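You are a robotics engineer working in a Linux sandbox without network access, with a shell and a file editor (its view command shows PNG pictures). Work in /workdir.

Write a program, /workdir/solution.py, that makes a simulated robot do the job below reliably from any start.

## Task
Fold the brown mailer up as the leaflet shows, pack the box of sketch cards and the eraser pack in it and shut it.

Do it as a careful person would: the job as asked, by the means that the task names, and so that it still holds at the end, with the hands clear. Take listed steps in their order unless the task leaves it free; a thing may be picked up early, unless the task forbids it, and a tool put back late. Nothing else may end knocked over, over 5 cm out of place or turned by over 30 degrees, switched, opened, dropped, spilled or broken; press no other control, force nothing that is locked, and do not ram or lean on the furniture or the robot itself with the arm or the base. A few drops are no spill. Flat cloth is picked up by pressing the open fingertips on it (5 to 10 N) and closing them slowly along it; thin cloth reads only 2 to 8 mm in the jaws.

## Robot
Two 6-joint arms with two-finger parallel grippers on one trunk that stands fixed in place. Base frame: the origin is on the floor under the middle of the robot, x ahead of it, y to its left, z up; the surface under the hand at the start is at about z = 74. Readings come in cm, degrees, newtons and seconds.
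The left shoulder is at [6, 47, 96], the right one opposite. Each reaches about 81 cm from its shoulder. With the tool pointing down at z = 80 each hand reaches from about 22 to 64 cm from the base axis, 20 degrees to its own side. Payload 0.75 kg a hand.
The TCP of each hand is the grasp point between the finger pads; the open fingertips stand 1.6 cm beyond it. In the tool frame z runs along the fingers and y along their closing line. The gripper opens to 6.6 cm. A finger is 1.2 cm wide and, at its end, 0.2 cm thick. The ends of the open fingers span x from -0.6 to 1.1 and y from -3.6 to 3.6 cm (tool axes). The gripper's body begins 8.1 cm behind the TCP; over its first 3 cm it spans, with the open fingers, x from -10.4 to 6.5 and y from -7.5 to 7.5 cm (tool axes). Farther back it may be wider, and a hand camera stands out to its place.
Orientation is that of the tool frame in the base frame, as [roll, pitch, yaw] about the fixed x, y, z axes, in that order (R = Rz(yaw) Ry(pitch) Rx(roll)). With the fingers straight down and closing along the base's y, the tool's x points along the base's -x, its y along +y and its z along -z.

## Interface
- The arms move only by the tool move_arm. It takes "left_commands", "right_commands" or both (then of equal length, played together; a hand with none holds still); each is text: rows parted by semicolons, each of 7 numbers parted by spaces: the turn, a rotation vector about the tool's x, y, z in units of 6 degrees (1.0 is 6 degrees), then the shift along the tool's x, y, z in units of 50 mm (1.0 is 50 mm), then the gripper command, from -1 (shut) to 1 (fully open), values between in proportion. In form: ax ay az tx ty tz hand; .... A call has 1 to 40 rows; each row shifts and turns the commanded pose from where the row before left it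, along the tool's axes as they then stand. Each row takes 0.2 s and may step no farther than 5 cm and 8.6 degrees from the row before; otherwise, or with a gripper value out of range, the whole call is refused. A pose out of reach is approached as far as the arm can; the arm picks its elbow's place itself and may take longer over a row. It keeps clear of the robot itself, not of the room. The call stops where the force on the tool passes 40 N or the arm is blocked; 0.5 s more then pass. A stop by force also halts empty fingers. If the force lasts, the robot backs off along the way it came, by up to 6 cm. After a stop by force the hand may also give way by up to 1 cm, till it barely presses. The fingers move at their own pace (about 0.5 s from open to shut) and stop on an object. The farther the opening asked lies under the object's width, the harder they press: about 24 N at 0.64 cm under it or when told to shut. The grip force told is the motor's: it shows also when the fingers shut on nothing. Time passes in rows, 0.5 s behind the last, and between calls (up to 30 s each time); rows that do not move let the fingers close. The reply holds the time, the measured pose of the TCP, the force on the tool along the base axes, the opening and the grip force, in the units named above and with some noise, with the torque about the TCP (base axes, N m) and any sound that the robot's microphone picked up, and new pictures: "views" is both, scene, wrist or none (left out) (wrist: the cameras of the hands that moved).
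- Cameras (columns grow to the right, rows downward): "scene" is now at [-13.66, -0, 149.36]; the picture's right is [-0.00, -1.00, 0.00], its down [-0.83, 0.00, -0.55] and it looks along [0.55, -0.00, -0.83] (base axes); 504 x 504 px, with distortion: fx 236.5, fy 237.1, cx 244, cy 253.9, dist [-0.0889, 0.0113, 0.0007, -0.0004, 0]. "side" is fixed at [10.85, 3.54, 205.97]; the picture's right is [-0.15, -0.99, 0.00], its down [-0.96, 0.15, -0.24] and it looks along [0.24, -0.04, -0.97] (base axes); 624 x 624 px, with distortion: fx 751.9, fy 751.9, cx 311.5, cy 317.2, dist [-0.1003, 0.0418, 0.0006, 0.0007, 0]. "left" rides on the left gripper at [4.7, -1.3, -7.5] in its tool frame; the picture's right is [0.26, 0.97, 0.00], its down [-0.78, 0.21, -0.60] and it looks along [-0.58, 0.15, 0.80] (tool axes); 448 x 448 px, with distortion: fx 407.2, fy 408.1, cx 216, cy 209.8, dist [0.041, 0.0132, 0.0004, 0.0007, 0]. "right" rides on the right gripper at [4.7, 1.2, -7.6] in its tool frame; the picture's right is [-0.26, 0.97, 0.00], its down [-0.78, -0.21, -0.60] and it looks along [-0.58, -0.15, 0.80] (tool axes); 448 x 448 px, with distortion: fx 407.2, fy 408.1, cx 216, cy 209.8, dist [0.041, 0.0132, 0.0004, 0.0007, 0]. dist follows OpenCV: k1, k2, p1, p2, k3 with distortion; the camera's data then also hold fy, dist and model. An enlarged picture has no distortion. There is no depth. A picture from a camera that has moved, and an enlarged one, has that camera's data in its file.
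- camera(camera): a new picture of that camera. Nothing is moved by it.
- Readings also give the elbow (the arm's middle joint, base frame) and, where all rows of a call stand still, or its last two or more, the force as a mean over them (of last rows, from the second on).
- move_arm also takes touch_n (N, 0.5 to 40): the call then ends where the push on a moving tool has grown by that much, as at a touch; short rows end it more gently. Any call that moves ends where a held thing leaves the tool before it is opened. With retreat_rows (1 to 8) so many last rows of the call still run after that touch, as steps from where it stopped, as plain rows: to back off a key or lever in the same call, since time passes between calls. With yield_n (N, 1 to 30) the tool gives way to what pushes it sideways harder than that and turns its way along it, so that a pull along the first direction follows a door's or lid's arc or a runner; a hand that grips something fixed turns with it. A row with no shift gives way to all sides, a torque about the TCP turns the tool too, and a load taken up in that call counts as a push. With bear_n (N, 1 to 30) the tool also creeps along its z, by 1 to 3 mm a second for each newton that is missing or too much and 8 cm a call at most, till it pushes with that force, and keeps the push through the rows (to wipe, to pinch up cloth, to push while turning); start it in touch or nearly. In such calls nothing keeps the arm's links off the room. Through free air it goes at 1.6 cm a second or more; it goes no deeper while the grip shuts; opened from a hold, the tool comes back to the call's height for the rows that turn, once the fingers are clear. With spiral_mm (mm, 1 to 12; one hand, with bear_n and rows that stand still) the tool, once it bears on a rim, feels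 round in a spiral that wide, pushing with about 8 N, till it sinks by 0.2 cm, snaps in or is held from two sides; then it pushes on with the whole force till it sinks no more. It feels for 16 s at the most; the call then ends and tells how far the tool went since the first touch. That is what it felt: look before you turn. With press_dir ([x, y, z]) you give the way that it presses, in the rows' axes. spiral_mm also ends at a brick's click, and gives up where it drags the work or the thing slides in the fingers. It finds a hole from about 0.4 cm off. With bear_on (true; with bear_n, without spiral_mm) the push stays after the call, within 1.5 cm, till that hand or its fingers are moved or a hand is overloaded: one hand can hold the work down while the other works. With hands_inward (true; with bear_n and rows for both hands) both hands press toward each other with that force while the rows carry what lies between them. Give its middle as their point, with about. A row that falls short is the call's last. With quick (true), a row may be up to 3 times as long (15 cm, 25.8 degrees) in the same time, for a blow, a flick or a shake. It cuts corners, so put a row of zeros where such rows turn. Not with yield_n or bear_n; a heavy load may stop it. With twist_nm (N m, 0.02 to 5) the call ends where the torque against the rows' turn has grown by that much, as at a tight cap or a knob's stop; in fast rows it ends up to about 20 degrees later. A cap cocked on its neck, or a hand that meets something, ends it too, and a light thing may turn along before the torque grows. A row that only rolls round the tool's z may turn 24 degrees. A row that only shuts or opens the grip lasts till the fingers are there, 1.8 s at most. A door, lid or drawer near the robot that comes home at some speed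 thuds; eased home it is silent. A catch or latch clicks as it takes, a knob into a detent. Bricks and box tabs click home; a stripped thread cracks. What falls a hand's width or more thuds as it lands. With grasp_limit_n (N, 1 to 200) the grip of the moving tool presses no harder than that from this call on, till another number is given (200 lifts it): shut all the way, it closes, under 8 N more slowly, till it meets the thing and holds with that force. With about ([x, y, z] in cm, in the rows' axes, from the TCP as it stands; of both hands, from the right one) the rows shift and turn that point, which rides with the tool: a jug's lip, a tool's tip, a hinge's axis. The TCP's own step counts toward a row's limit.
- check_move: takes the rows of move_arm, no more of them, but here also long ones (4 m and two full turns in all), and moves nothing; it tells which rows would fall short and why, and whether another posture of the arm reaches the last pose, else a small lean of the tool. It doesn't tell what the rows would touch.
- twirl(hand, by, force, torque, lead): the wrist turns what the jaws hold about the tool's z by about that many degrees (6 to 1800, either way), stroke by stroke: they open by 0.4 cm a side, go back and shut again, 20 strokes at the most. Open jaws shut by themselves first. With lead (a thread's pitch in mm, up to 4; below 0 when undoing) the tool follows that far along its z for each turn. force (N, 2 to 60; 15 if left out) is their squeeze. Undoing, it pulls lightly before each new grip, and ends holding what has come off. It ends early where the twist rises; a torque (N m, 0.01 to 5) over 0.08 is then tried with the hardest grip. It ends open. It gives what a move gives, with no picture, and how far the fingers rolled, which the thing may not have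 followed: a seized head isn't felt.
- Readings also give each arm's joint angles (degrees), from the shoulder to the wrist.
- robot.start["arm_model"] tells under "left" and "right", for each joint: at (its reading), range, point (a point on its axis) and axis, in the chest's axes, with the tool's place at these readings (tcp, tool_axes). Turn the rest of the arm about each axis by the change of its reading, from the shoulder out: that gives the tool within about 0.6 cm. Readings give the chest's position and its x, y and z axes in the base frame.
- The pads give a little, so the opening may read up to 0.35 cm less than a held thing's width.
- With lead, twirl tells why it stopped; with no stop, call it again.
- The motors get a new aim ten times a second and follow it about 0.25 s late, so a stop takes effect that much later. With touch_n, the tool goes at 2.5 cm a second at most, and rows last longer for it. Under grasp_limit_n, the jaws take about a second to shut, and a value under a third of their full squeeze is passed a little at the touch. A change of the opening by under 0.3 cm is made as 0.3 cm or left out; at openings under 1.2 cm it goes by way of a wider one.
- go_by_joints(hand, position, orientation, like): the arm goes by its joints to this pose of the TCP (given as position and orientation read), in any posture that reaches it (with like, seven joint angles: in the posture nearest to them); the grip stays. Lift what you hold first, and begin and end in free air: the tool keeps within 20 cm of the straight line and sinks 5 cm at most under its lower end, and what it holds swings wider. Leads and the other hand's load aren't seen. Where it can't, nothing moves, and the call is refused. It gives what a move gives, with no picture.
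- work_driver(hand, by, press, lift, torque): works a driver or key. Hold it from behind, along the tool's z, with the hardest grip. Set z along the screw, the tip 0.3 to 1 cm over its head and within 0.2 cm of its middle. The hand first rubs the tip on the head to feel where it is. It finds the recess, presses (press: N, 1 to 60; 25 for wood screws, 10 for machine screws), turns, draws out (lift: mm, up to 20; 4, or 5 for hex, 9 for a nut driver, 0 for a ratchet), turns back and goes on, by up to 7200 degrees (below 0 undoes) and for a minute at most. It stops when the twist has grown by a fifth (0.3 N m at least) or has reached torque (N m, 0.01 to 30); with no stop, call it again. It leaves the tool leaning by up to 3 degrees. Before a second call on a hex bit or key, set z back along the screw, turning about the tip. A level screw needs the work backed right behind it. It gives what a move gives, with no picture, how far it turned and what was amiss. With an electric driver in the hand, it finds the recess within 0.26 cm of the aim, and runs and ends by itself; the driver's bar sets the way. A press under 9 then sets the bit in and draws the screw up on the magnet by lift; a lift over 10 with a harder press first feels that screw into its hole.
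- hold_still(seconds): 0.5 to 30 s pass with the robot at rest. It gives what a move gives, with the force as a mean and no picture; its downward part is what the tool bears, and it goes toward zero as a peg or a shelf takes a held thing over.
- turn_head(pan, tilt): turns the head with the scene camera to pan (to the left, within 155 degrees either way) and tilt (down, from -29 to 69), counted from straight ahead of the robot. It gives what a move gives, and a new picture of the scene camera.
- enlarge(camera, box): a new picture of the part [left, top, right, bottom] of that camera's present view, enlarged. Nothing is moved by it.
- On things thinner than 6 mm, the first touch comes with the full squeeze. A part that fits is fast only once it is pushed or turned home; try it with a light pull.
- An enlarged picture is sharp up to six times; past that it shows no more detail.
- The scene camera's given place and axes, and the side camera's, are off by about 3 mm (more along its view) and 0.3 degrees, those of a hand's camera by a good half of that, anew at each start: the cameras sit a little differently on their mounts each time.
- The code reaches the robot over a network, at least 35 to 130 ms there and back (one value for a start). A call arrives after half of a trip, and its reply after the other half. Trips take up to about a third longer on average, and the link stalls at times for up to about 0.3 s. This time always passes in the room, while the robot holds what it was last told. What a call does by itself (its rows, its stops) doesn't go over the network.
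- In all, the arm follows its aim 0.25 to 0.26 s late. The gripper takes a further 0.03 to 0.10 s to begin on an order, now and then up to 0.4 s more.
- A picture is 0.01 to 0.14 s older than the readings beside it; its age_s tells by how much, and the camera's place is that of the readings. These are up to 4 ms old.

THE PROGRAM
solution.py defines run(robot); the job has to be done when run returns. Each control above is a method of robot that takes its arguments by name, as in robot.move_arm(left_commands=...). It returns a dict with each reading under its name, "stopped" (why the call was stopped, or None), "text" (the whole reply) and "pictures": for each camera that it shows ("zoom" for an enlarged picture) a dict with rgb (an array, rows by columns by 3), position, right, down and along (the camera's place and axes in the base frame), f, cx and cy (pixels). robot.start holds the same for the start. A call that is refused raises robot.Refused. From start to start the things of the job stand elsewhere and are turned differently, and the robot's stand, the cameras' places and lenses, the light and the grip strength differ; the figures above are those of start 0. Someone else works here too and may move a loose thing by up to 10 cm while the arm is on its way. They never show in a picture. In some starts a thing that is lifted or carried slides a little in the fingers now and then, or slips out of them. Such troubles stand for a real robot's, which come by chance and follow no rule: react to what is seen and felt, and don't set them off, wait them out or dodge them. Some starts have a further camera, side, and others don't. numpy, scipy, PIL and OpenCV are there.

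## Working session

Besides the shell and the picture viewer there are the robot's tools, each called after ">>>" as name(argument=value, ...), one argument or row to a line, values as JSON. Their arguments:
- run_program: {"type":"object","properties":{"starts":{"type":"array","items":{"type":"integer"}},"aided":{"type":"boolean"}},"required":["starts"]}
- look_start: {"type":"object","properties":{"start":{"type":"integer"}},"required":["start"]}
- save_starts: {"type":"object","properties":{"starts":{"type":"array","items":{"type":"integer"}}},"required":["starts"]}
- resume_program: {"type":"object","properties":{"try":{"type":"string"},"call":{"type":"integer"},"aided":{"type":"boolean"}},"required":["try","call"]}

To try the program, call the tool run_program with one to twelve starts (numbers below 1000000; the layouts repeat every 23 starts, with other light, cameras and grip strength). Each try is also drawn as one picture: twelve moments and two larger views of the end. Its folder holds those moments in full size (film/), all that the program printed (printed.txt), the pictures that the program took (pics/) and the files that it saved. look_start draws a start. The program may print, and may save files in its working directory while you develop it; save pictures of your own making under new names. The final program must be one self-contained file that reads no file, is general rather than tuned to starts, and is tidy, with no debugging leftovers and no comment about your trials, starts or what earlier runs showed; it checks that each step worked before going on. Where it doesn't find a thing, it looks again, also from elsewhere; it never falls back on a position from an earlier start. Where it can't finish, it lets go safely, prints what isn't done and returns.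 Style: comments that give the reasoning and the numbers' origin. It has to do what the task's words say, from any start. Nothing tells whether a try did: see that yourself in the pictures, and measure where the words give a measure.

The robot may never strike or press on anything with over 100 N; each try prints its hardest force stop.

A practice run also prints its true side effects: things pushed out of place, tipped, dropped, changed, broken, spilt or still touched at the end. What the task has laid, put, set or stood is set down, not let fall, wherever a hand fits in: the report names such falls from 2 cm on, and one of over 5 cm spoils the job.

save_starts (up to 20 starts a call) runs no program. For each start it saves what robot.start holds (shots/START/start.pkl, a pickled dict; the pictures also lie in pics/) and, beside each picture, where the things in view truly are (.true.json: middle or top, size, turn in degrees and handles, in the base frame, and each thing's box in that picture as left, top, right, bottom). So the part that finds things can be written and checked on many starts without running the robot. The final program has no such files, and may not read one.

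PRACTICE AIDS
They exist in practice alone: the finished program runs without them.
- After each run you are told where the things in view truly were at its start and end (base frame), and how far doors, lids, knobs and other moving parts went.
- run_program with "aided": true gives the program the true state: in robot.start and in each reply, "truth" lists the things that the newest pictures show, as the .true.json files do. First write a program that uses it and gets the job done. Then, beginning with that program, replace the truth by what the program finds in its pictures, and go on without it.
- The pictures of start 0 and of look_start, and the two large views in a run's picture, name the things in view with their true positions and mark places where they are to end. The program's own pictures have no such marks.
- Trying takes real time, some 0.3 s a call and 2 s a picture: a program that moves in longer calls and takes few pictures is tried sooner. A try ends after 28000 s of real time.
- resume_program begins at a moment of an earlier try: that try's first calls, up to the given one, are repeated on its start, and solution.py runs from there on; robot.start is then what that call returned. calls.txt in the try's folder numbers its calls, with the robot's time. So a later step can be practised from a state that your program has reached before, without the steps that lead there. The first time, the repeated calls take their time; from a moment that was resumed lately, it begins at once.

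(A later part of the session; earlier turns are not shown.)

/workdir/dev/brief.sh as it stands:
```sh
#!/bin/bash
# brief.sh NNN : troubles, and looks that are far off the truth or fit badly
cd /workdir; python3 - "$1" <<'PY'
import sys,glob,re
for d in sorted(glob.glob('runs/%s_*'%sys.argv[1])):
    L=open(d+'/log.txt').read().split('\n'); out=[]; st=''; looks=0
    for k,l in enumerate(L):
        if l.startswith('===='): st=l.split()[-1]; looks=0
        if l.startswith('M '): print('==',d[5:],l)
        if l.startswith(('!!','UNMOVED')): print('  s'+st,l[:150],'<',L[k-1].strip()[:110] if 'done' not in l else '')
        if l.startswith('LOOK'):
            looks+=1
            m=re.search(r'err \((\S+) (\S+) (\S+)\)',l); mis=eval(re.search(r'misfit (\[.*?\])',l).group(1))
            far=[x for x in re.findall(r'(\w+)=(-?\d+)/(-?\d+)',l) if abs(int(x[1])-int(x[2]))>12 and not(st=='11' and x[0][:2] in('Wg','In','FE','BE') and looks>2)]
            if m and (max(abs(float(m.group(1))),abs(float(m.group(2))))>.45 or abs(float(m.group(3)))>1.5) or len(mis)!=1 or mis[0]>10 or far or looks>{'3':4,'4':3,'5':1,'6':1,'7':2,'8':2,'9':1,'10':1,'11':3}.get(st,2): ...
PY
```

>>> run_program(
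  starts=[41,45,139,18],
  aided=true,
)

```text
start 41: the program ran to its end; ended at 1028 s after 366 calls; force stops 0; side effects: none; picture: runs/107_start41/film.png
truly, at the start (base frame, cm): brown mailer middle [38.5, -15.8, 74.1], turned -83.0 degrees; box of sketch cards middle [54.2, -39.5, 74.9], turned -97.0 degrees; brown mailer inside top [38.9, -15.7, 74.3], turned -83.0 degrees; eraser pack middle [42.2, 10.2, 74.9], turned -156.0 degrees; brown mailer left inner wall middle [36.3, 2.0, 74.1], turned to 0.0 degrees (shut 90.0, open 0.0); brown mailer left wall top middle [36.6, -0.9, 74.1], turned to 0.0 degrees (shut 90.0, open 0.0); brown mailer left outer wall middle [37.0, -3.9, 74.1], turned to -0.0 degrees (shut 90.0, open 0.0); brown mailer left front ear middle [28.7, -5.4, 74.1], turned to -0.0 degrees (shut 90.0, open 0.0); brown mailer left back ear middle [45.4, -3.3, 74.1], turned to 0.0 degrees (shut 90.0, open 0.0); brown mailer right inner wall middle [40.7, -33.6, 74.1], turned to 0.0 degrees (shut 90.0, open 0.0); brown mailer right wall top middle [40.4, -30.7, 74.1], turned to 0.0 degrees (shut 90.0, open 0.0); brown mailer right outer wall middle [40.0, -27.7, 74.1], turned to -0.0 degrees (shut 90.0, open 0.0); brown mailer right front ear middle [31.6, -28.3, 74.1], turned to -0.0 degrees (shut 90.0, open 0.0); brown mailer right back ear middle [48.3, -26.2, 74.1], turned to 0.0 degrees (shut 90.0, open 0.0); brown mailer front wall middle [30.0, -16.9, 74.1], turned to 0.0 degrees (shut 90.0, open 0.0); brown mailer left lid wing middle [54.2, -3.6, 74.1], turned to 0.0 degrees (shut 90.0, open 0.0)
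truly, at the end (base frame, cm): brown mailer middle [47.9, -1.1, 74.1], turned -89.0 degrees; box of sketch cards middle [48.8, -3.7, 75.2], turned 1.0 degrees; brown mailer inside top [48.3, -1.1, 74.3], turned -89.0 degrees; eraser pack middle [47.8, 2.5, 75.2], turned 0.0 degrees; stump cup middle [39.0, 31.0, 77.0], turned -80.0 degrees; board clip middle [50.8, 24.5, 77.9], turned -90.0 degrees; board clip middle [50.8, 32.5, 77.9], turned -90.0 degrees; brown mailer right wall top middle [48.0, -10.1, 79.5], turned to 85.6 degrees (shut 90.0, open 0.0); drawing board middle [58.0, 28.5, 82.2], turned -90.0 degrees; brown mailer right front ear middle [44.7, -10.1, 76.7], turned to 89.5 degrees (shut 90.0, open 0.0); brown mailer left wall top middle [47.8, 7.9, 79.5], turned to 85.9 degrees (shut 90.0, open 0.0); brown mailer right outer wall middle [48.0, -10.4, 76.8], turned to 89.5 degrees (shut 90.0, open 0.0); brown mailer right lid wing middle [48.0, -9.4, 77.3], turned to 87.4 degrees (shut 90.0, open 0.0); brown mailer right inner wall middle [48.0, -9.8, 76.9], turned to 94.8 degrees (shut 90.0, open 0.0); brown mailer left front ear middle [44.5, 7.9, 76.7], turned to 89.5 degrees (shut 90.0, open 0.0); board holder middle [54.0, 28.5, 76.0], turned -90.0 degrees
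truly, parts that move: brown mailer left inner wall turns from 90 (shut) to 0 (open) degrees: 0 at the start, 0 to 111.7 on the way, 95.5 at the end; brown mailer left wall top turns from 90 (shut) to 0 (open) degrees: 0 at the start, -0.1 to 98.9 on the way, 85.9 at the end; brown mailer left outer wall turns from 90 (shut) to 0 (open) degrees: -0 at the start, -0 to 90.5 on the way, 90.5 at the end; brown mailer left front ear turns from 90 (shut) to 0 (open) degrees: -0 at the start, -46.2 to 172 on the way, 89.5 at the end; brown mailer left back ear turns from 90 (shut) to 0 (open) degrees: 0 at the start, -45.9 to 172 on the way, 90 at the end; brown mailer right inner wall turns from 90 (shut) to 0 (open) degrees: 0 at the start, 0 to 111.3 on the way, 94.8 at the end; brown mailer right wall top turns from 90 (shut) to 0 (open) degrees: 0 at the start, 0 to 98.8 on the way, 85.6 at the end; brown mailer right outer wall turns from 90 (shut) to 0 (open) degrees: -0 at the start, -0 to 90.5 on the way, 89.5 at the end
Looking again, as a move was cut short: stopped in row 17 (right hand): the held thing left the tool; the commanded pose is now the measured one.
Looking again, as the eraser pack is not where it was seen.
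all done, t=1028

start 45: the program ran to its end; ended at 990 s after 354 calls; force stops 0; side effects: none; picture: runs/107_start45/film.png
truly, at the start (base frame, cm): brown mailer middle [30.6, -11.6, 74.1], turned -103.0 degrees; box of sketch cards middle [44.0, -41.8, 74.9], turned 135.0 degrees; brown mailer inside top [31.0, -11.6, 74.3], turned -103.0 degrees; eraser pack middle [41.5, 12.8, 74.9], turned -111.0 degrees; brown mailer left wall top middle [33.9, 3.1, 74.1], turned to 0.0 degrees (shut 90.0, open 0.0); brown mailer left inner wall middle [34.5, 5.9, 74.1], turned to 0.0 degrees (shut 90.0, open 0.0); brown mailer left outer wall middle [33.2, 0.2, 74.1], turned to -0.0 degrees (shut 90.0, open 0.0); brown mailer left back ear middle [41.3, -2.1, 74.1], turned to 0.0 degrees (shut 90.0, open 0.0); brown mailer left front ear middle [24.9, 1.6, 74.1], turned to -0.0 degrees (shut 90.0, open 0.0); brown mailer right inner wall middle [26.7, -29.0, 74.1], turned to 0.0 degrees (shut 90.0, open 0.0); brown mailer right back ear middle [36.3, -24.7, 74.1], turned to 0.0 degrees (shut 90.0, open 0.0); brown mailer right wall top middle [27.3, -26.2, 74.1], turned to 0.0 degrees (shut 90.0, open 0.0); brown mailer right outer wall middle [28.0, -23.3, 74.1], turned to -0.0 degrees (shut 90.0, open 0.0); brown mailer left lid wing middle [49.5, -5.4, 74.1], turned to 0.0 degrees (shut 90.0, open 0.0); brown mailer back wall middle [38.9, -13.4, 74.1], turned to -0.0 degrees (shut 90.0, open 0.0); brown mailer front wall middle [22.3, -9.7, 74.1], turned to 0.0 degrees (shut 90.0, open 0.0)
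truly, at the end (base frame, cm): brown mailer middle [47.9, -0.4, 74.1], turned -90.0 degrees; box of sketch cards middle [48.3, -3.1, 75.2], turned -180.0 degrees; brown mailer inside top [48.3, -0.4, 74.3], turned -90.0 degrees; eraser pack middle [47.8, 3.3, 75.2], turned 180.0 degrees; stump cup middle [34.0, 36.0, 77.0], turned -80.0 degrees; board clip middle [45.8, 29.5, 77.9], turned -90.0 degrees; board clip middle [45.8, 37.5, 77.9], turned -90.0 degrees; drawing board middle [53.0, 33.5, 82.2], turned -90.0 degrees; brown mailer right wall top middle [47.9, -9.5, 79.5], turned to 90.3 degrees (shut 90.0, open 0.0); board holder middle [49.0, 33.5, 76.0], turned -90.0 degrees; brown mailer right front ear middle [44.6, -9.5, 76.7], turned to 89.5 degrees (shut 90.0, open 0.0); brown mailer left wall top middle [47.9, 8.6, 79.5], turned to 88.9 degrees (shut 90.0, open 0.0); brown mailer left front ear middle [44.5, 8.6, 76.7], turned to 89.5 degrees (shut 90.0, open 0.0); brown mailer right outer wall middle [47.9, -9.8, 76.8], turned to 89.5 degrees (shut 90.0, open 0.0); brown mailer right lid wing middle [47.9, -8.7, 77.3], turned to 87.4 degrees (shut 90.0, open 0.0); brown mailer right inner wall middle [47.9, -9.1, 76.8], turned to 90.2 degrees (shut 90.0, open 0.0)
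truly, parts that move: brown mailer left wall top turns from 90 (shut) to 0 (open) degrees: 0 at the start, 0 to 99.3 on the way, 88.9 at the end; brown mailer left inner wall turns from 90 (shut) to 0 (open) degrees: 0 at the start, 0 to 112 on the way, 91.6 at the end; brown mailer left outer wall turns from 90 (shut) to 0 (open) degrees: -0 at the start, -0.1 to 90.5 on the way, 89.9 at the end; brown mailer left back ear turns from 90 (shut) to 0 (open) degrees: 0 at the start, -47.9 to 172 on the way, 89.6 at the end; brown mailer left front ear turns from 90 (shut) to 0 (open) degrees: -0 at the start, -46.6 to 172 on the way, 89.5 at the end; brown mailer right inner wall turns from 90 (shut) to 0 (open) degrees: 0 at the start, 0 to 105.5 on the way, 90.2 at the end; brown mailer right back ear turns from 90 (shut) to 0 (open) degrees: 0 at the start, -47.7 to 172 on the way, 89.6 at the end; brown mailer right wall top turns from 90 (shut) to 0 (open) degrees: 0 at the start, 0 to 99.5 on the way, 90.3 at the end
all done, t=990

start 139: the program ran to its end; ended at 1024 s after 373 calls; force stops 1, the hardest at 40 N; side effects: none; picture: runs/107_start139/film.png
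truly, at the start (base frame, cm): brown mailer middle [39.2, -14.4, 74.1], turned -89.0 degrees; box of sketch cards middle [54.5, -30.6, 74.9], turned 164.0 degrees; brown mailer inside top [39.6, -14.4, 74.3], turned -89.0 degrees; eraser pack middle [55.5, 4.5, 74.9], turned -156.0 degrees; brown mailer left inner wall middle [38.8, 3.5, 74.1], turned to 0.0 degrees (shut 90.0, open 0.0); brown mailer left wall top middle [38.9, 0.6, 74.1], turned to 0.0 degrees (shut 90.0, open 0.0); brown mailer right inner wall middle [39.7, -32.3, 74.1], turned to 0.0 degrees (shut 90.0, open 0.0); brown mailer left outer wall middle [38.9, -2.4, 74.1], turned to -0.0 degrees (shut 90.0, open 0.0); brown mailer left front ear middle [30.5, -3.1, 74.1], turned to -0.0 degrees (shut 90.0, open 0.0); brown mailer right wall top middle [39.6, -29.4, 74.1], turned to 0.0 degrees (shut 90.0, open 0.0); brown mailer right outer wall middle [39.5, -26.4, 74.1], turned to -0.0 degrees (shut 90.0, open 0.0); brown mailer right back ear middle [48.0, -25.8, 74.1], turned to 0.0 degrees (shut 90.0, open 0.0); brown mailer left back ear middle [47.4, -2.6, 74.1], turned to 0.0 degrees (shut 90.0, open 0.0); brown mailer right front ear middle [31.1, -26.2, 74.1], turned to -0.0 degrees (shut 90.0, open 0.0); brown mailer front wall middle [30.7, -14.6, 74.1], turned to 0.0 degrees (shut 90.0, open 0.0); brown mailer right lid wing middle [56.6, -24.1, 74.1], turned to 0.0 degrees (shut 90.0, open 0.0)
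truly, at the end (base frame, cm): brown mailer middle [48.5, -1.8, 74.1], turned -88.0 degrees; box of sketch cards middle [49.0, -4.4, 75.2], turned -178.0 degrees; brown mailer inside top [48.9, -1.8, 74.3], turned -88.0 degrees; eraser pack middle [48.2, 2.0, 75.2], turned -179.0 degrees; stump cup middle [34.0, 36.0, 77.0], turned -80.0 degrees; board clip middle [45.8, 29.5, 77.9], turned -90.0 degrees; drawing board middle [53.0, 33.5, 82.2], turned -90.0 degrees; board clip middle [45.8, 37.5, 77.9], turned -90.0 degrees; board holder middle [49.0, 33.5, 76.0], turned -90.0 degrees; brown mailer right wall top middle [48.8, -10.8, 79.4], turned to 91.2 degrees (shut 90.0, open 0.0); brown mailer left wall top middle [48.1, 7.2, 79.5], turned to 90.0 degrees (shut 90.0, open 0.0); brown mailer right front ear middle [45.4, -11.0, 76.7], turned to 89.5 degrees (shut 90.0, open 0.0); brown mailer left front ear middle [44.8, 7.1, 76.7], turned to 89.5 degrees (shut 90.0, open 0.0); brown mailer right outer wall middle [48.8, -11.2, 76.8], turned to 89.5 degrees (shut 90.0, open 0.0); brown mailer right lid wing middle [48.8, -10.1, 77.3], turned to 87.4 degrees (shut 90.0, open 0.0); brown mailer right inner wall middle [48.8, -10.5, 76.8], turned to 89.3 degrees (shut 90.0, open 0.0)
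truly, parts that move: brown mailer left inner wall turns from 90 (shut) to 0 (open) degrees: 0 at the start, 0 to 113.9 on the way, 91.1 at the end; brown mailer left wall top turns from 90 (shut) to 0 (open) degrees: 0 at the start, 0 to 99.2 on the way, 90 at the end; brown mailer right inner wall turns from 90 (shut) to 0 (open) degrees: 0 at the start, 0 to 108.1 on the way, 89.3 at the end; brown mailer left outer wall turns from 90 (shut) to 0 (open) degrees: -0 at the start, -0 to 90.5 on the way, 90.5 at the end; brown mailer left front ear turns from 90 (shut) to 0 (open) degrees: -0 at the start, -45.9 to 172 on the way, 89.5 at the end; brown mailer right wall top turns from 90 (shut) to 0 (open) degrees: 0 at the start, 0 to 99.3 on the way, 91.2 at the end; brown mailer right outer wall turns from 90 (shut) to 0 (open) degrees: -0 at the start, -0 to 90.5 on the way, 89.5 at the end; brown mailer right back ear turns from 90 (shut) to 0 (open) degrees: 0 at the start, -48.3 to 172 on the way, 90 at the end
Looking again, as a move was cut short: stopped in row 1 (right hand): the force on the tool passed its limit at 40 N (the readings are from after the stop); the commanded pose is now the measured one.
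all done, t=1024

start 18: the program ran to its end; ended at 1128 s after 394 calls; force stops 0; side effects: none; picture: runs/107_start18/film.png
truly, at the start (base frame, cm): brown mailer middle [38.5, -15.8, 74.1], turned -83.0 degrees; box of sketch cards middle [54.2, -39.5, 74.9], turned -97.0 degrees; brown mailer inside top [38.9, -15.7, 74.3], turned -83.0 degrees; eraser pack middle [42.2, 10.2, 74.9], turned -156.0 degrees; brown mailer left front ear middle [28.7, -5.4, 74.1], turned to -0.0 degrees (shut 90.0, open 0.0); brown mailer left inner wall middle [36.3, 2.0, 74.1], turned to 0.0 degrees (shut 90.0, open 0.0); brown mailer left wall top middle [36.6, -0.9, 74.1], turned to 0.0 degrees (shut 90.0, open 0.0); brown mailer left outer wall middle [37.0, -3.9, 74.1], turned to -0.0 degrees (shut 90.0, open 0.0); brown mailer front wall middle [30.0, -16.9, 74.1], turned to 0.0 degrees (shut 90.0, open 0.0); brown mailer left back ear middle [45.4, -3.3, 74.1], turned to 0.0 degrees (shut 90.0, open 0.0); brown mailer right inner wall middle [40.7, -33.6, 74.1], turned to 0.0 degrees (shut 90.0, open 0.0); brown mailer right wall top middle [40.4, -30.7, 74.1], turned to 0.0 degrees (shut 90.0, open 0.0); brown mailer right outer wall middle [40.0, -27.7, 74.1], turned to -0.0 degrees (shut 90.0, open 0.0); brown mailer back wall middle [47.0, -14.7, 74.1], turned to -0.0 degrees (shut 90.0, open 0.0); brown mailer right front ear middle [31.6, -28.3, 74.1], turned to -0.0 degrees (shut 90.0, open 0.0); brown mailer right back ear middle [48.3, -26.2, 74.1], turned to 0.0 degrees (shut 90.0, open 0.0)
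truly, at the end (base frame, cm): brown mailer middle [47.4, -0.9, 74.1], turned -90.0 degrees; box of sketch cards middle [48.1, -3.7, 75.2], turned 1.0 degrees; brown mailer inside top [47.8, -0.9, 74.3], turned -90.0 degrees; eraser pack middle [47.1, 2.6, 75.2], turned 0.0 degrees; stump cup middle [39.0, 31.0, 77.0], turned -80.0 degrees; board clip middle [50.8, 24.5, 77.9], turned -90.0 degrees; board clip middle [50.8, 32.5, 77.9], turned -90.0 degrees; brown mailer right wall top middle [47.5, -9.9, 79.5], turned to 89.2 degrees (shut 90.0, open 0.0); brown mailer right front ear middle [44.1, -9.9, 76.7], turned to 89.5 degrees (shut 90.0, open 0.0); drawing board middle [58.0, 28.5, 82.2], turned -90.0 degrees; brown mailer left wall top middle [47.4, 8.1, 79.5], turned to 89.9 degrees (shut 90.0, open 0.0); brown mailer right outer wall middle [47.5, -10.3, 76.8], turned to 89.5 degrees (shut 90.0, open 0.0); brown mailer right lid wing middle [47.5, -9.2, 77.3], turned to 87.4 degrees (shut 90.0, open 0.0); brown mailer right inner wall middle [47.5, -9.6, 76.9], turned to 91.3 degrees (shut 90.0, open 0.0); brown mailer left front ear middle [44.1, 8.1, 76.7], turned to 89.5 degrees (shut 90.0, open 0.0); board holder middle [54.0, 28.5, 76.0], turned -90.0 degrees
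truly, parts that move: brown mailer left front ear turns from 90 (shut) to 0 (open) degrees: -0 at the start, -45.7 to 172 on the way, 89.5 at the end; brown mailer left inner wall turns from 90 (shut) to 0 (open) degrees: 0 at the start, -0.1 to 110.7 on the way, 91.4 at the end; brown mailer left wall top turns from 90 (shut) to 0 (open) degrees: 0 at the start, 0 to 98.8 on the way, 89.9 at the end; brown mailer left outer wall turns from 90 (shut) to 0 (open) degrees: -0 at the start, -0 to 90.6 on the way, 90.5 at the end; brown mailer front wall turns from 90 (shut) to 0 (open) degrees: 0 at the start, 0 to 153.5 on the way, 89.4 at the end; brown mailer left back ear turns from 90 (shut) to 0 (open) degrees: 0 at the start, -46.4 to 172 on the way, 90 at the end; brown mailer right inner wall turns from 90 (shut) to 0 (open) degrees: 0 at the start, 0 to 105 on the way, 91.3 at the end; brown mailer right wall top turns from 90 (shut) to 0 (open) degrees: 0 at the start, 0 to 99.4 on the way, 89.2 at the end
Looking again, as a hand has no hold of the board.
all done, t=1128
```

```bash
cd /workdir; dev/brief.sh 107; for s in 41 45 139 18; do echo == $s; sed -n '/==== stage 11/,$p' runs/107_start$s/log.txt | grep -E "LOOK|press_rim|stage|!!" | cut -c1-200; done; grep -B8 -A6 '!! Looking' runs/107_start139/log.txt | cut -c1-220; grep -B10 -A6 '!! Looking' runs/107_start18/log.txt | cut -c1-220
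```

```text
== 107_start139 M (39.64 -13.73 2.0) easel 43.6 24.6 leaflet 67.6 table 22.4
  s5 !! Looking again, as a move was cut short: stopped in row 1 (right hand): the force on the tool passed its limit at 40 N (the readings are from after  < #172 fold_ear:1508<fold_ears | l 5.8 6.9 2.9 lag 0.0 0.0 0.0 F -1 1 1 o0.48
  s7 LOOK #244 t658 (38.93 -7.34 1.0) err (-0.15 -0.06 0.2) tilt 0 misfit [0.0] lid=3 tuck=-6/0
  s9 LOOK #299 t791 (39.68 -5.86 0.5) err (-0.19 -0.08 -0.0) tilt 0 misfit [0.0] 
  s11 LOOK #332 t874 (39.79 -5.89 0.9) err (-0.20 -0.06 0.1) tilt 0 misfit [0.1] lid=1 tuck=44/57 Wgl=2 Wgr=0
  s11 LOOK #345 t928 (47.75 -1.25 0.2) err (-0.28 -0.03 -0.3) tilt 0 misfit [0.2] lid=27 tuck=61/45 Inl=101 Wgl=81/78 Wgr=80
  s12 !! all done, t=1024 < 
== 107_start18 M (38.89 -16.01 7.0) easel 48.8 18.6 leaflet 70.4 table 24.8
  s4 !! Looking again, as a hand has no hold of the board. < #125 raise_wall:1417<stand_wall | r -8.0 -11.0 2.9 lag -0.7 0.6 -0.2 F -1 -1 2 o0.00
  s4 LOOK #166 t454 (38.20 -4.91 8.6) err (0.01 -0.07 -0.1) tilt 0 misfit [0.2] front=67 FEl=0 FEr=0
  s4 LOOK #174 t478 (39.93 -5.86 -0.4) err (-0.02 -0.06 -0.1) tilt 0 misfit [0.8] 
  s4 LOOK #185 t522 (38.50 -8.57 -0.8) err (0.02 -0.07 0.1) tilt 0 misfit [0.1] front=91 tuck=-1 FEl=-19 FEr=-14
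  s8 LOOK #295 t833 (38.34 -8.85 -2.0) err (-0.13 -0.07 -0.1) tilt 0 misfit [0.0] 
  s9 LOOK #320 t885 (39.71 -5.65 -2.7) err (-0.04 -0.04 -0.4) tilt 0 misfit [0.0] 
  s11 LOOK #366 t1021 (47.34 -1.50 -0.3) err (-0.14 -0.09 -0.3) tilt 0 misfit [0.5] lid=35 tuck=38/43 FEl=104/90 Wgl=86/83 Wgr=86
  s12 LOOK #388 t1111 (47.74 -1.22 -0.0) err (-0.07 -0.10 -0.3) tilt 0 misfit [0.0] lid=92 Inl=98 FEl=104/90 Wgr=66/89
  s12 LOOK #394 t1128 (47.74 -1.22 -0.0) err (-0.07 -0.10 -0.3) tilt 0 misfit [0.0] lid=92 FEl=104/90 Wgr=66/87
  s12 !! all done, t=1128 < 
== 107_start41 M (38.95 -16.01 6.9) easel 49.2 18.6 leaflet 70.8 table 24.4
  s1 !! Looking again, as a move was cut short: stopped in row 17 (right hand): the held thing left the tool; the commanded pose is now the measured one. < #33 set_aside:1828<clear_away | r 7.8 -28.5 1.8 lag 0.0 0.0 0.0 F 1 -0 -1 o4.13
  s9 LOOK #282 t783 (39.79 -5.68 -1.4) err (-0.08 -0.07 -0.5) tilt 0 misfit [0.3] Rmr=88/80 Inr=90/99
  s10 !! Looking again, as the eraser pack is not where it was seen. < >> taken
  s10 LOOK #311 t837 (39.79 -5.68 -1.4) err (-0.08 -0.07 -0.5) tilt 0 misfit [0.3] Rmr=88/80 Inr=90/99
  s12 !! all done, t=1028 < 
== 107_start45 M (30.67 -12.10 -13.0) easel 43.6 23.0 leaflet 65.6 table 22.4
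  s9 LOOK #279 t751 (39.75 -5.47 -1.3) err (-0.21 0.01 -0.1) tilt 0 misfit [0.0] 
  s11 LOOK #326 t887 (47.66 -1.27 -0.7) err (-0.30 -0.06 -0.4) tilt 0 misfit [0.2] lid=30 tuck=8/46 Inl=103 Wgl=79 Wgr=80
  s12 !! all done, t=990 < 
== 41
==== stage 11
LOOK #325 t881 (39.82 -5.72 -0.9) err (-0.14 -0.06 0.0) tilt 0 misfit [0.5] lid=2 tuck=60 Wgl=-2 Rmr=88/80 Inr=90/99 Wgr=-0
LOOK #338 t933 (47.79 -1.61 -0.0) err (-0.27 -0.18 0.0) tilt 0 misfit [0.3] lid=28 tuck=48 Wgl=82 Rmr=88/80 Inr=90/99 Wgr=84/80
LOOK #355 t997 (48.25 -1.47 0.5) err (-0.09 -0.14 -0.3) tilt 0 misfit [0.6] front=89 lid=94 tuck=90 Wgl=84 Rmr=88/80 Inr=90/99 Wgr=88
==== stage 12
  #358 hold:964<press_rim | l -2.4 8.9 5.6 lag -0.1 0.0 0.0 F 2 1 14 o0.00
LOOK #360 t1011 (48.25 -1.47 0.7) err (-0.09 -0.14 -0.1) tilt 0 misfit [0.2] lid=94 Rmr=88/80 Inr=90/99
  #364 hold:964<press_rim | r -2.3 -8.8 5.6 lag -0.2 -0.1 -0.0 F 3 0 14 o0.00
LOOK #366 t1028 (48.25 -1.47 0.7) err (-0.09 -0.14 -0.1) tilt 0 misfit [0.3] lid=94
!! all done, t=1028
== 45
==== stage 11
LOOK #312 t835 (39.75 -5.47 -1.1) err (-0.21 0.01 0.1) tilt 0 misfit [0.2] lid=2 tuck=58 Wgl=-2 Wgr=-0
LOOK #326 t887 (47.66 -1.27 -0.7) err (-0.30 -0.06 -0.4) tilt 0 misfit [0.2] lid=30 tuck=8/46 Inl=103 Wgl=79 Wgr=80
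LOOK #343 t958 (47.84 -1.20 -0.4) err (-0.22 -0.08 -0.1) tilt 0 misfit [0.1] lid=92 tuck=90 Wgl=80 Wgr=88
==== stage 12
  #346 hold:964<press_rim | l -2.4 9.1 5.5 lag -0.1 -0.2 0.1 F 1 0 13 o0.00
LOOK #348 t972 (47.81 -1.13 -0.2) err (-0.26 -0.06 0.1) tilt 0 misfit [0.1] lid=93 Inl=99
  #352 hold:964<press_rim | r -2.5 -8.9 5.5 lag 0.0 -0.0 0.1 F 0 -0 17 o0.00
LOOK #354 t990 (47.81 -1.13 -0.2) err (-0.26 -0.06 0.1) tilt 0 misfit [0.1] lid=93
!! all done, t=990
== 139
==== stage 11
LOOK #332 t874 (39.79 -5.89 0.9) err (-0.20 -0.06 0.1) tilt 0 misfit [0.1] lid=1 tuck=44/57 Wgl=2 Wgr=0
LOOK #345 t928 (47.75 -1.25 0.2) err (-0.28 -0.03 -0.3) tilt 0 misfit [0.2] lid=27 tuck=61/45 Inl=101 Wgl=81/78 Wgr=80
LOOK #362 t994 (48.60 -1.13 2.6) err (-0.22 -0.06 0.2) tilt 0 misfit [0.1] lid=92 tuck=90 Wgl=88 Wgr=88
==== stage 12
  #365 hold:964<press_rim | l -2.6 8.8 5.5 lag 0.1 0.1 0.1 F 3 -2 17 o0.00
LOOK #367 t1008 (48.60 -1.13 2.6) err (-0.22 -0.06 0.2) tilt 0 misfit [0.1] lid=92
  #371 hold:964<press_rim | r -2.5 -8.9 5.6 lag -0.0 -0.0 0.0 F 1 -2 16 o0.00
LOOK #373 t1024 (48.60 -1.13 2.7) err (-0.22 -0.06 0.3) tilt 0 misfit [0.1] lid=92
!! all done, t=1024
== 18
==== stage 11
LOOK #353 t970 (39.89 -5.63 -1.5) err (-0.05 -0.12 -0.1) tilt 0 misfit [0.3] lid=-2 tuck=56 Wgl=-1 Wgr=-0
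LOOK #366 t1021 (47.34 -1.50 -0.3) err (-0.14 -0.09 -0.3) tilt 0 misfit [0.5] lid=35 tuck=38/43 FEl=104/90 Wgl=86/83 Wgr=86
LOOK #383 t1093 (47.74 -1.22 -0.0) err (-0.07 -0.10 -0.3) tilt 0 misfit [0.0] lid=92 tuck=90 FEl=104/90 Wgl=82 Wgr=66/89
==== stage 12
  #386 hold:964<press_rim | l -2.7 8.9 5.5 lag 0.2 0.1 0.1 F 4 -3 16 o0.00
LOOK #388 t1111 (47.74 -1.22 -0.0) err (-0.07 -0.10 -0.3) tilt 0 misfit [0.0] lid=92 Inl=98 FEl=104/90 Wgr=66/89
  #392 hold:964<press_rim | r -2.7 -8.6 5.6 lag 0.2 -0.4 0.0 F 0 2 16 o0.00
LOOK #394 t1128 (47.74 -1.22 -0.0) err (-0.07 -0.10 -0.3) tilt 0 misfit [0.0] lid=92 FEl=104/90 Wgr=66/87
!! all done, t=1128
FOLLOW (38.65 -8.07 -0.6) (38.79 -8.11 -1.4) err (-0.09 -0.03 0.0)
  #168 come:936<fold_ear | l 12.8 15.3 4.9 lag 0.2 0.0 0.2 F -5 2 2 o4.41
  #169 fold_ear:1502<fold_ears | l 12.8 11.7 1.4 lag 0.2 0.0 0.2 F -7 4 2 o4.41
  #170 sweep:1497<fold_ear | l 5.3 9.5 2.0 lag -0.2 -0.2 0.2 F -4 4 1 o5.19
  #171 sweep:1497<fold_ear | l 5.7 6.9 2.9 lag -0.2 -0.2 0.2 F -5 4 3 o2.31
   keys ['stopped', 'text', 't', "left joints allow a turn about the tool's z of", 'chest position', 'chest axes', 'head pan, tilt', 'stops so far', 'stopped in row 1 (right hand)', 'truth', 'pictures']
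   >> stopped in row 1 (right hand): the force on the tool passed its limit at 40 N (the readings are from after the stop); the commanded pose is now the measured one
  #172 fold_ear:1508<fold_ears | l 5.8 6.9 2.9 lag 0.0 0.0 0.0 F -1 1 1 o0.48
!! Looking again, as a move was cut short: stopped in row 1 (right hand): the force on the tool passed its limit at 40 N (the readings are from after the stop); the commanded pose is now the measured one.
  #173 withdraw:992<fold_ears | l 5.9 6.8 3.0 lag -0.0 0.0 -0.0 F 1 1 0 o1.50
  #174 withdraw:992<fold_ears | l 6.2 11.9 6.5 lag -0.2 0.1 -0.4 F 4 -4 -3 o1.48
  #175 withdraw:992<fold_ears | l 5.9 12.1 20.4 lag -0.0 -0.1 -0.4 F -0 -1 -4 o1.48
  #176 leave:929<withdraw | l -8.1 35.0 30.5 lag 0.4 -0.0 -0.5 F 3 -0 -1 o1.48
  #177 withdraw:992<fold_ears | r -1.2 -2.6 2.8 lag -1.0 -1.0 -2.3 F 1 2 -3 o1.00
  #178 withdraw:992<fold_ears | r -2.0 -5.1 8.2 lag -0.9 -0.7 -2.2 F 2 3 -3 o1.00
  #115 come:936<pry_ear | r -8.1 -13.2 1.5 lag 0.1 0.3 -0.2 F 1 1 0 o4.23
  #116 pry_ear:1376<stand_wall | r -8.1 -12.4 0.5 lag 0.1 0.0 -0.1 F -1 -6 2 o4.34
  #117 pry_ear:1379<stand_wall | r -8.4 -10.6 3.1 lag 0.4 -0.4 0.2 F -2 -5 2 o4.23
  #118 pry_ear:1381<stand_wall | r -7.9 -11.7 3.8 lag -0.1 0.1 0.1 F 2 4 -2 o4.23
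  #119 leave:929<pry_ear | r -7.4 -21.5 30.0 lag 0.2 -0.0 0.0 F 1 1 -3 o4.23
  #120 leave:929<unhold | l -7.7 32.3 30.4 lag 0.1 0.2 -0.4 F 0 -1 -1 o2.97
  #121 come:936<hold | l -0.9 2.3 1.1 lag -0.1 0.0 0.4 F -1 -0 2 o6.61
  #123 hold:964<raise_wall | l -0.9 2.3 0.4 lag -0.1 0.0 -0.1 F 3 -0 22 o6.61
  #124 come:936<raise_wall | r -7.7 -14.1 2.6 lag 0.0 -0.3 -0.1 F -1 -0 3 o3.64
  #125 raise_wall:1417<stand_wall | r -8.0 -11.0 2.9 lag -0.7 0.6 -0.2 F -1 -1 2 o0.00
!! Looking again, as a hand has no hold of the board.
  #126 withdraw:992<stand_wall | r -7.8 -11.0 3.3 lag -0.2 -0.0 -0.4 F 1 1 -4 o1.01
  #127 withdraw:992<stand_wall | r -9.8 -15.2 7.2 lag -0.2 -0.1 -0.5 F 1 2 -4 o1.01
  #128 withdraw:992<stand_wall | r -10.0 -15.5 20.5 lag 0.0 0.3 -0.5 F -1 1 -4 o1.01
  #129 leave:929<withdraw | r -7.6 -22.0 30.0 lag 0.5 0.5 -0.0 F 0 1 -3 o1.01
  #130 withdraw:992<stand_wall | l -0.4 3.0 0.3 lag 0.0 0.0 -0.0 F 1 -4 -0 o6.58
  #131 withdraw:992<stand_wall | l -2.3 3.1 5.4 lag 0.2 -0.1 0.7 F 4 -7 -2 o6.61
```

```bash
cd /workdir; cat src/c_arm.py; grep -n -E "^(16[4-9]|17[0-8])\b" runs/107_start139/calls.txt | cut -c1-420
```

```text
# ---------------------------------------------------------------------------
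# The arms
# ---------------------------------------------------------------------------

TIP = pose([0.25, 0.0, 1.55])   # the middle of the fingertips, in the tool frame
OPEN = 6.6
DOWN = np.diag([-1.0, 1.0, -1.0])
# Measured on the arms: friction leaves each joint so many degrees behind its aim,
# the arm's weight puts it off by so many more, and it gives one radian to so many N m.
JOINT_LAG = np.array([0.28, 0.66, 0.45, 0.13, 0.12, 0.35])
JOINT_SAG = np.array([0.0, -0.6, 0.1, 0.0, -0.3, 0.0])
JOINT_STIFFNESS = np.array([65, 230, 220, 20, 95, 8])


def aim(side, out=0.0, back=0.0, spin=0.0):
    """A hand's orientation, mirrored for the right hand.

    From fingers down and closing along v, the hand spins about the vertical
    (at -90 the fingers close along u and the hand camera looks inward). Then
    the wrist leans back (to +u) and out (to the hand's own side).
    """
    return turn(X, -side * out) @ turn(Y, back) @ turn(Z, side * spin) @ DOWN


def mirrored(side, T):
    """The pose for either hand that matches the left hand's pose T."""
    return np.diag([1, side, 1, 1]) @ T @ np.diag([1, side, 1, 1])


def shifted(T, by):
    return pose(by) @ T


class Hand:
    """One arm. Its poses are those of the fingertips' middle, where they truly are."""

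    def __init__(self, side, start):
        self.side, self.name = side, NAME[side]
        model = start["arm_model"][self.name]
        chest = pose(start["chest position"], np.array(start["chest axes"]).T)
        # The model lists seven joints, of which one has no axis.
        self.real = [k for k, axis in enumerate(model["axis"]) if norm(axis) > 0.5]
        self.at = np.array(model["at"])[self.real]
        self.limits = np.array(model["range"])[self.real]
        self.points = apply(chest, model["point"])[self.real]
        self.axes = np.array([unit(model["axis"][k]) for k in self.real]) @ chest[:3, :3].T
        tool = Rotation.from_matrix(np.array(model["tool_axes"]).T).as_matrix()
        self.home = chest @ pose(model["tcp"], tool) @ TIP
        self.offsets = np.zeros(6)      # true joint angles minus their readings
        self.mount = np.eye(4)          # the hand camera's true pose in the frame of its given one
        self.opening = start[self.name + "_opening"]
        self.sag = JOINT_SAG.copy()
        self.barred = []                # poses at which the arm could get no farther
        self.read(start)
        self.adopt(self.forward(self.q_read + self.sag))

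    def forward(self, q, jacobian=False):
        T, axes, points = np.eye(4), [], []
        for axis, point, angle in zip(self.axes, self.points, q - self.at):
            axes.append(T[:3, :3] @ axis)
            points.append(apply(T, point))
            T = T @ about(point, turn(axis, angle))
        T = T @ self.home
        if not jacobian:
            return T
        return T, np.vstack([np.cross(axes, T[:3, 3] - np.array(points)).T, np.array(axes).T])

    def inverse(self, goal, q, free=np.ones(6, bool)):
        """The joint angles near q that reach goal, or come closest, with the free joints (damped Newton steps)."""
        # A radian counts as the hand's length; with a joint short, the fingertips' place goes first.
        weight = np.repeat([1, 20 if free.all() else 3], 3)
        for _ in range(60):
            T, J = self.forward(q, True)
            miss = weight * np.r_[goal[:3, 3] - T[:3, 3], np.radians(turn_vector(goal[:3, :3] @ T[:3, :3].T))]
            if norm(miss) < 1e-3:
                break
            J = J * weight[:, None] * free
            step = np.linalg.solve(J.T @ J + (0.02 + norm(miss)) * np.eye(6), J.T @ miss)
            q = q + np.degrees(step) * min(1.0, 0.3 / np.abs(step).max())
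        return q

    def posture(self, goal):
        """The joint angles for goal that lie within the joints' ranges, with the wrist bent down."""
        q = self.q_goal + self.offsets
        for f in shares(4):
            q = self.inverse(between(self.goal, goal, f), q)
        if q[4] < 0:
            q = q * [1, 1, 1, 1, -1, 1] + [0, 0, 0, 180, 0, 180]
        return self.inverse(goal, (q + 180) % 360 - 180)

    def swing(self, goal):
        """Waypoints to goal, on a straight line, that turn the hand the way round that its joints allow."""
        start, first, last = self.goal, self.q_goal + self.offsets, self.posture(goal)
        count = int(np.abs(last - first).max() / 25) + 1
        return [pose(between(start, goal, f)[:3, 3], self.forward(first + (last - first) * f)[:3, :3])
                for f in shares(count)]

    def read(self, reply):
        R = Rotation.from_euler("xyz", reply[self.name + "_orientation"], degrees=True).as_matrix()
        self.reading = pose(reply[self.name + "_position"], R) @ TIP
        # The pose is given more finely than the joint angles.
        self.q_read = self.inverse(self.reading, np.array(reply[self.name + "_joint angles"])[self.real])
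        self.width = reply[self.name + "_opening"]
        self.force = np.array(reply[self.name + "_force"])

    def adopt(self, sent):
        """Go on from the present pose; sent is the pose that the robot takes for commanded."""
        self.sent, self.q_goal = sent, self.q_read
        self.way, self.push = np.zeros(6), np.zeros(3)

    @property
    def now(self):
        return self.forward(self.q_read + self.offsets)

    @property
    def goal(self):
        return self.forward(self.q_goal + self.offsets)

    @property
    def lag(self):
        """From where the fingertips are to where they are meant to be."""
        return self.goal[:3, 3] - self.now[:3, 3]

    def command(self, goal, opening, push):
        """The pose to ask for, so that the fingertips get to goal and push with a force there.

        Each joint is aimed ahead by its friction, its sag and its share of the push.
        """
        q = self.inverse(goal, self.q_goal + self.offsets) - self.offsets
        kept = np.clip(q, self.limits[:, 0] + 3, self.limits[:, 1] - 3)
        if 0 < np.abs(q - kept).max() < 12:         # a little less turn is better than a row that falls short
            q = self.inverse(goal, kept + self.offsets, kept == q) - self.offsets
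        self.way = np.clip(self.way + (q - self.q_goal) / 0.1, -1, 1)       # the way each joint last turned
        torques = push @ self.forward(q + self.offsets, True)[1][:3] / 100
        self.q_goal, self.opening, self.push = q, opening, push
        return self.forward(q + self.sag + JOINT_LAG * self.way + np.degrees(torques / JOINT_STIFFNESS))


def row(A, B, opening):
    """The row of move_arm that takes the fingertips from A to B."""
    step = TIP @ inv(A) @ B @ inv(TIP)
    return [*turn_vector(step[:3, :3]) / 6, *step[:3, 3] / 5, np.clip(2 * opening / OPEN - 1, -1, 1)]


def split(starts, aims):
    """Add aims (for each hand a pose and an opening) in between, as a row may span 5 cm and 8.6 degrees."""
    parted = []
    for ends in aims:
        rows = [row(A, *end) for A, end in zip(starts, ends)]
        parts = 1 + int(max(max(norm(r[:3]) / 1.4, norm(r[3:6]) / 0.97) for r in rows))
        parted += [[(between(A, B, f), opening) for A, (B, opening) in zip(starts, ends)] for f in shares(parts)]
        starts = [B for B, _ in ends]
    return parted


def finger(T, opening, way):
    """The hand's pose that puts one finger, the one on the side of the direction way, at T."""
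    return T @ pose([0, -np.sign(T[:3, 1] @ way) * opening / 2, 0])


class Arms:
    """Both arms, moved together."""

    def __init__(self, robot):
        self.robot = robot
        self.hands = {s: Hand(s, robot.start) for s in SIDES}
        self.carrying = None            # the side of a hand that carries a thing
        self.cramped = False            # whether a row has fallen short, at a joint's end or the robot's body
        self.adrift = set(SIDES)        # the sides whose commanded poses are not known exactly
        self.clicks = 0                 # how many have been heard

    def __getitem__(self, side):
        return self.hands[side]

    def move(self, paths, grip=None, push=None, speed=3.5, rest=0, free=False, **options):
        """Move the hands through their waypoints together, by up to speed cm a row.

        paths gives each moving side a pose or a list of them. grip gives sides the
        opening, and push the force that they are to exert, as one value or one for
        each waypoint; both last till they are changed. After a move that ends free,
        what is left of the miss is taken for sag.
        """
        def listed(value):
            return value if isinstance(value, list) else [value]

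        grip, push = grip or {}, push or {}
        sides = [s for s in SIDES if s in paths or s in grip or s in push]
        tracks = {s: [[self[s].goal] + listed(paths.get(s, [])), [self[s].push] + listed(push.get(s, [])),
                      [self[s].opening] + listed(grip.get(s, []))] for s in sides}
        rows = {s: [] for s in sides}
        for k in range(max(2, *(len(p) for s in sides for p in tracks[s])) - 1):
            ends = {s: [p[min(i, len(p) - 1)] for p in tracks[s] for i in (k, k + 1)] for s in sides}
            # A row takes at most 6 N more push, 2.5 cm of the jaws' way (their own pace) and 6.5 degrees of turn.
            count = max(max(norm(B[:3, 3] - A[:3, 3]) / speed, norm(G - F) / 6, abs(b - a) / 2.5,
                            norm(turn_vector(A[:3, :3].T @ B[:3, :3])) / min(6.5, 8 * speed))
                        for A, B, F, G, a, b in ends.values())
            count = max(1, int(np.ceil(count - 1e-6)))
            for s, (A, B, F, G, a, b) in ends.items():
                rows[s] += [(between(A, B, f), a + (b - a) * f, F + (G - F) * f) for f in shares(count)]
        reply = self.play({s: r + r[-1:] * (rest + free) for s, r in rows.items()}, options)
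        for s in sides if free else ():
            self[s].sag = self[s].sag + 0.4 * np.clip(self[s].q_goal - self[s].q_read, -0.6, 0.6)
        return reply

    def play(self, stages, options):
        """Send stages (pose, opening, push) as rows, 40 to a call."""
        sides = list(stages)
        aims = [[(self[s].command(*stage[k]), stage[k][1]) for k, s in enumerate(sides)]
                for stage in zip(*stages.values())]
        for _ in range(60):
            aims = split([self[s].sent for s in sides], aims)
            batch, commands = aims[:40], {}
            for k, s in enumerate(sides):
                starts = [self[s].sent] + [r[k][0] for r in batch]
                commands[NAME[s] + "_commands"] = "; ".join(
                    " ".join("%.5f" % n for n in row(A, *r[k])) for A, r in zip(starts, batch))
            try:
                reply = self.robot.move_arm(**commands, **options)
            except self.robot.Refused as refusal:
                for s in sides:
                    self[s].adopt(self[s].sent)
                raise Trouble("a move was refused: %s" % refusal)
            for hand in self.hands.values():
                hand.read(reply)
            self.clicks += str(reply.get("heard")).count("click")
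            why = reply["stopped"] or ""
            # Card that springs off a finger ends the call as a lost load does; the rows go on from there.
            sprung = re.match(r"stopped in row (\d+).*left the tool", why)
            for k, s in enumerate(sides):
                self[s].sent = self[s].reading if why else batch[-1][k][0]
            short = [text for key, text in reply.items() if key.startswith(("left hand", "right hand"))]
            self.adrift.update(SIDES if why or short else ())
            self.cramped |= bool(short)
            if short or why and (self.carrying or not sprung):
                for s in sides:
                    self[s].adopt(self[s].reading)
                    self[s].barred += [self[s].now] if short else []
                raise Trouble("a move was cut short: %s" % (why or short[0]))
            for s in set(SIDES) - set(sides) if sprung else ():
                self.renew_hold(s)
            aims = aims[int(sprung.group(1)) - 1 if sprung else 40:]
            if not aims:
                return reply
        raise Trouble("a move was stopped again and again")

    def renew_hold(self, side):
        """A stop may also take the push off a hand that stands still; a firm one shows above the joints' friction."""
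        hand, push = self[side], self[side].push
        if norm(push) > 10 and -hand.force @ unit(push) < 0.5 * norm(push):
            hand.sent = hand.reading
            self.play({side: [(hand.goal, hand.opening, f * push) for f in shares(3)]}, {})

    def settle(self, *sides):
        """At the start and after a stop, the commanded poses lie up to 1 cm from where they are noted.

        A move by the joints, however short, puts that right: it ends with the pose that is read as the commanded one.
        """
        for s in sorted(self.adrift.intersection(sides)):
            hand, like = self[s], np.zeros(7)
            T, like[hand.real] = hand.forward(hand.q_read + hand.sag) @ inv(TIP), hand.q_read
            angles = Rotation.from_matrix(T[:3, :3]).as_euler("xyz", degrees=True)
            try:
                hand.read(self.robot.go_by_joints(hand=hand.name, position=T[:3, 3].tolist(),
                                                  orientation=angles.tolist(), like=like.tolist()))
            except self.robot.Refused:
                hand.adopt(T @ TIP)         # the next best guess: the command lies above the reading by the sag
            else:
                hand.adopt(hand.reading)
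                self.adrift.discard(s)


164:164 456.0 s move_arm
165:165 458.4 s move_arm
166:166 461.4 s move_arm
167:167 461.4 s enlarge
168:168 465.9 s move_arm
169:169 467.8 s move_arm
170:170 472.6 s move_arm
171:171 474.4 s move_arm
172:172 475.2 s move_arm
173:173 476.2 s move_arm
174:174 477.8 s move_arm
175:175 480.7 s move_arm
176:176 483.3 s move_arm
177:177 484.9 s move_arm
178:178 486.5 s move_arm
```

```bash
cd /workdir; sed -n '/==== stage 5/,/==== stage 6/p' runs/107_start139/log.txt | cut -c1-200; echo; grep -B14 -A12 '!! Looking again, as a move' runs/105_start45/log.txt | cut -c1-200
```

```text
==== stage 5
  #156 come:936<hold | r -2.0 -3.5 1.1 lag 0.3 0.3 0.4 F 1 0 2 o0.00
  #158 hold:964<hold_floor | r -1.8 -3.2 0.4 lag 0.1 -0.0 -0.2 F -6 -5 24 o0.00
FOLLOW (38.32 -8.54 -0.6) (38.65 -8.07 -0.6) err (-0.12 -0.06 -0.0)
  #160 come:936<fold_ear | l -11.5 15.1 5.5 lag -0.1 0.1 0.1 F -2 3 2 o4.46
  #161 fold_ear:1502<fold_ears | l -12.4 11.6 2.1 lag 0.0 -0.0 0.0 F -1 3 3 o4.46
  #162 sweep:1497<fold_ear | l -4.8 9.4 1.9 lag -0.1 -0.2 0.2 F -2 5 2 o5.41
  #163 sweep:1497<fold_ear | l -5.1 7.0 2.8 lag -0.2 -0.3 0.2 F -1 3 1 o2.33
  #164 fold_ear:1508<fold_ears | l -5.4 6.9 2.8 lag -0.0 -0.2 0.2 F -3 6 2 o0.49
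  #165 sweep:1497<fold_ear | l -5.1 10.3 1.7 lag 0.2 -0.0 0.1 F 3 -4 -3 o5.31
  #166 leave:929<fold_ear | l -7.3 35.2 30.3 lag 0.2 -0.2 -0.3 F -0 1 -2 o5.31
FOLLOW (38.65 -8.07 -0.6) (38.79 -8.11 -1.4) err (-0.09 -0.03 0.0)
  #168 come:936<fold_ear | l 12.8 15.3 4.9 lag 0.2 0.0 0.2 F -5 2 2 o4.41
  #169 fold_ear:1502<fold_ears | l 12.8 11.7 1.4 lag 0.2 0.0 0.2 F -7 4 2 o4.41
  #170 sweep:1497<fold_ear | l 5.3 9.5 2.0 lag -0.2 -0.2 0.2 F -4 4 1 o5.19
  #171 sweep:1497<fold_ear | l 5.7 6.9 2.9 lag -0.2 -0.2 0.2 F -5 4 3 o2.31
   keys ['stopped', 'text', 't', "left joints allow a turn about the tool's z of", 'chest position', 'chest axes', 'head pan, tilt', 'stops so far', 'stopped in row 1 (right hand)', 'truth', 'pictures
   >> stopped in row 1 (right hand): the force on the tool passed its limit at 40 N (the readings are from after the stop); the commanded pose is now the measured one
  #172 fold_ear:1508<fold_ears | l 5.8 6.9 2.9 lag 0.0 0.0 0.0 F -1 1 1 o0.48
!! Looking again, as a move was cut short: stopped in row 1 (right hand): the force on the tool passed its limit at 40 N (the readings are from after the stop); the commanded pose is now the measured 
  #173 withdraw:992<fold_ears | l 5.9 6.8 3.0 lag -0.0 0.0 -0.0 F 1 1 0 o1.50
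  #174 withdraw:992<fold_ears | l 6.2 11.9 6.5 lag -0.2 0.1 -0.4 F 4 -4 -3 o1.48
  #175 withdraw:992<fold_ears | l 5.9 12.1 20.4 lag -0.0 -0.1 -0.4 F -0 -1 -4 o1.48
  #176 leave:929<withdraw | l -8.1 35.0 30.5 lag 0.4 -0.0 -0.5 F 3 -0 -1 o1.48
  #177 withdraw:992<fold_ears | r -1.2 -2.6 2.8 lag -1.0 -1.0 -2.3 F 1 2 -3 o1.00
  #178 withdraw:992<fold_ears | r -2.0 -5.1 8.2 lag -0.9 -0.7 -2.2 F 2 3 -3 o1.00
  #179 withdraw:992<fold_ears | r -2.5 -5.7 22.1 lag -0.4 -0.1 -2.1 F 1 -0 -2 o1.00
  #180 leave:929<withdraw | r -6.5 -19.0 31.7 lag 0.2 -0.1 -1.7 F 1 2 -0 o1.00
  #181 park:925<withdraw | l -7.9 34.9 30.7 lag 0.2 0.1 -0.7 F 2 -0 0 o1.48 | r -6.5 -19.2 31.4 lag 0.2 0.1 -1.4 F -3 -1 -2 o1.00
LOOK #184 t498 (38.96 -7.30 1.6) err (-0.13 -0.02 0.0) tilt 0 misfit [0.5] front=86 tuck=2 FEl=92 BEl=90
saved s5 call 184 t 498.2
==== stage 6

  #135 leave:929<set_wall | l -7.0 35.6 30.5 lag 0.5 -0.1 -0.5 F -0 -1 -2 o3.46 | r -6.6 -18.6 30.1 lag 0.1 0.1 -0.1 F -1 0 -2 o3.48
LOOK #136 t380 (38.39 -8.68 -0.2) err (-0.14 0.02 0.0) tilt 0 misfit [0.9] front=92 FEl=-20 FEr=-12
saved s4 call 136 t 380.0
==== stage 5
  #137 come:936<hold | r -2.0 -3.2 1.4 lag 0.3 0.0 0.0 F -0 1 3 o0.00
  #139 hold:964<hold_floor | r -1.8 -3.1 0.4 lag 0.1 -0.1 -0.1 F -4 -3 22 o0.00
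FOLLOW (38.39 -8.68 -0.2) (38.58 -8.50 -0.2) err (-0.14 -0.06 0.3)
  #141 come:936<fold_ear | l -11.4 15.0 5.9 lag -0.2 0.2 -0.3 F -3 1 2 o4.47
  #142 fold_ear:1502<fold_ears | l -12.1 11.8 2.1 lag -0.2 -0.1 0.1 F -2 2 2 o4.47
  #143 sweep:1497<fold_ear | l -4.6 9.5 1.9 lag -0.3 -0.2 0.2 F -3 4 2 o5.41
  #144 sweep:1497<fold_ear | l -5.0 7.1 2.9 lag -0.4 -0.4 0.2 F -3 4 2 o2.34
   keys ['stopped', 'text', 't', "left joints allow a turn about the tool's z of", 'chest position', 'chest axes', 'head pan, tilt', 'stops so far', 'stopped in row 1 (right hand)', 'truth', 'pictures
   >> stopped in row 1 (right hand): the force on the tool passed its limit at 40 N (the readings are from after the stop); the commanded pose is now the measured one
  #145 fold_ear:1508<fold_ears | l -5.2 7.0 2.9 lag 0.0 0.0 0.0 F -2 1 0 o0.49
!! Looking again, as a move was cut short: stopped in row 1 (right hand): the force on the tool passed its limit at 40 N (the readings are from after the stop); the commanded pose is now the measured 
  #146 withdraw:992<fold_ears | l -5.2 6.9 3.0 lag -0.1 0.1 -0.1 F 2 -2 0 o1.51
  #147 withdraw:992<fold_ears | l -4.9 11.2 7.4 lag -0.2 -0.0 -0.3 F 3 -3 -4 o1.48
  #148 withdraw:992<fold_ears | l -5.3 11.5 20.4 lag 0.2 -0.3 -0.4 F -0 1 -3 o1.48
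  #149 leave:929<withdraw | l -7.0 35.6 30.3 lag 0.3 -0.1 -0.3 F -1 -0 -2 o1.48
  #150 withdraw:992<fold_ears | r -0.6 -2.3 2.9 lag -1.2 -1.0 -2.3 F 1 1 -1 o0.99
  #151 withdraw:992<fold_ears | r -1.7 -4.8 8.3 lag -0.9 -0.7 -2.2 F 3 3 -3 o0.99
  #152 withdraw:992<fold_ears | r -2.3 -5.7 22.2 lag -0.4 0.2 -2.2 F -1 -0 -2 o0.99
  #153 leave:929<withdraw | r -6.9 -18.9 31.6 lag 0.4 0.4 -1.6 F 2 1 0 o0.99
  #154 park:925<withdraw | l -7.1 35.7 29.9 lag 0.4 -0.2 0.1 F -2 2 -2 o1.48 | r -6.9 -18.9 31.3 lag 0.3 0.3 -1.3 F -3 -2 -2 o0.99
LOOK #157 t432 (38.50 -8.39 -3.2) err (-0.13 -0.03 0.0) tilt 0 misfit [0.4] FEl=90 BEl=-20
  #158 come:936<hold | r -1.8 -3.5 1.3 lag 0.1 0.3 0.2 F 0 1 2 o0.00
  #160 hold:964<hold_floor | r -1.7 -3.2 0.4 lag -0.0 -0.0 -0.2 F -4 -6 22 o0.00
```

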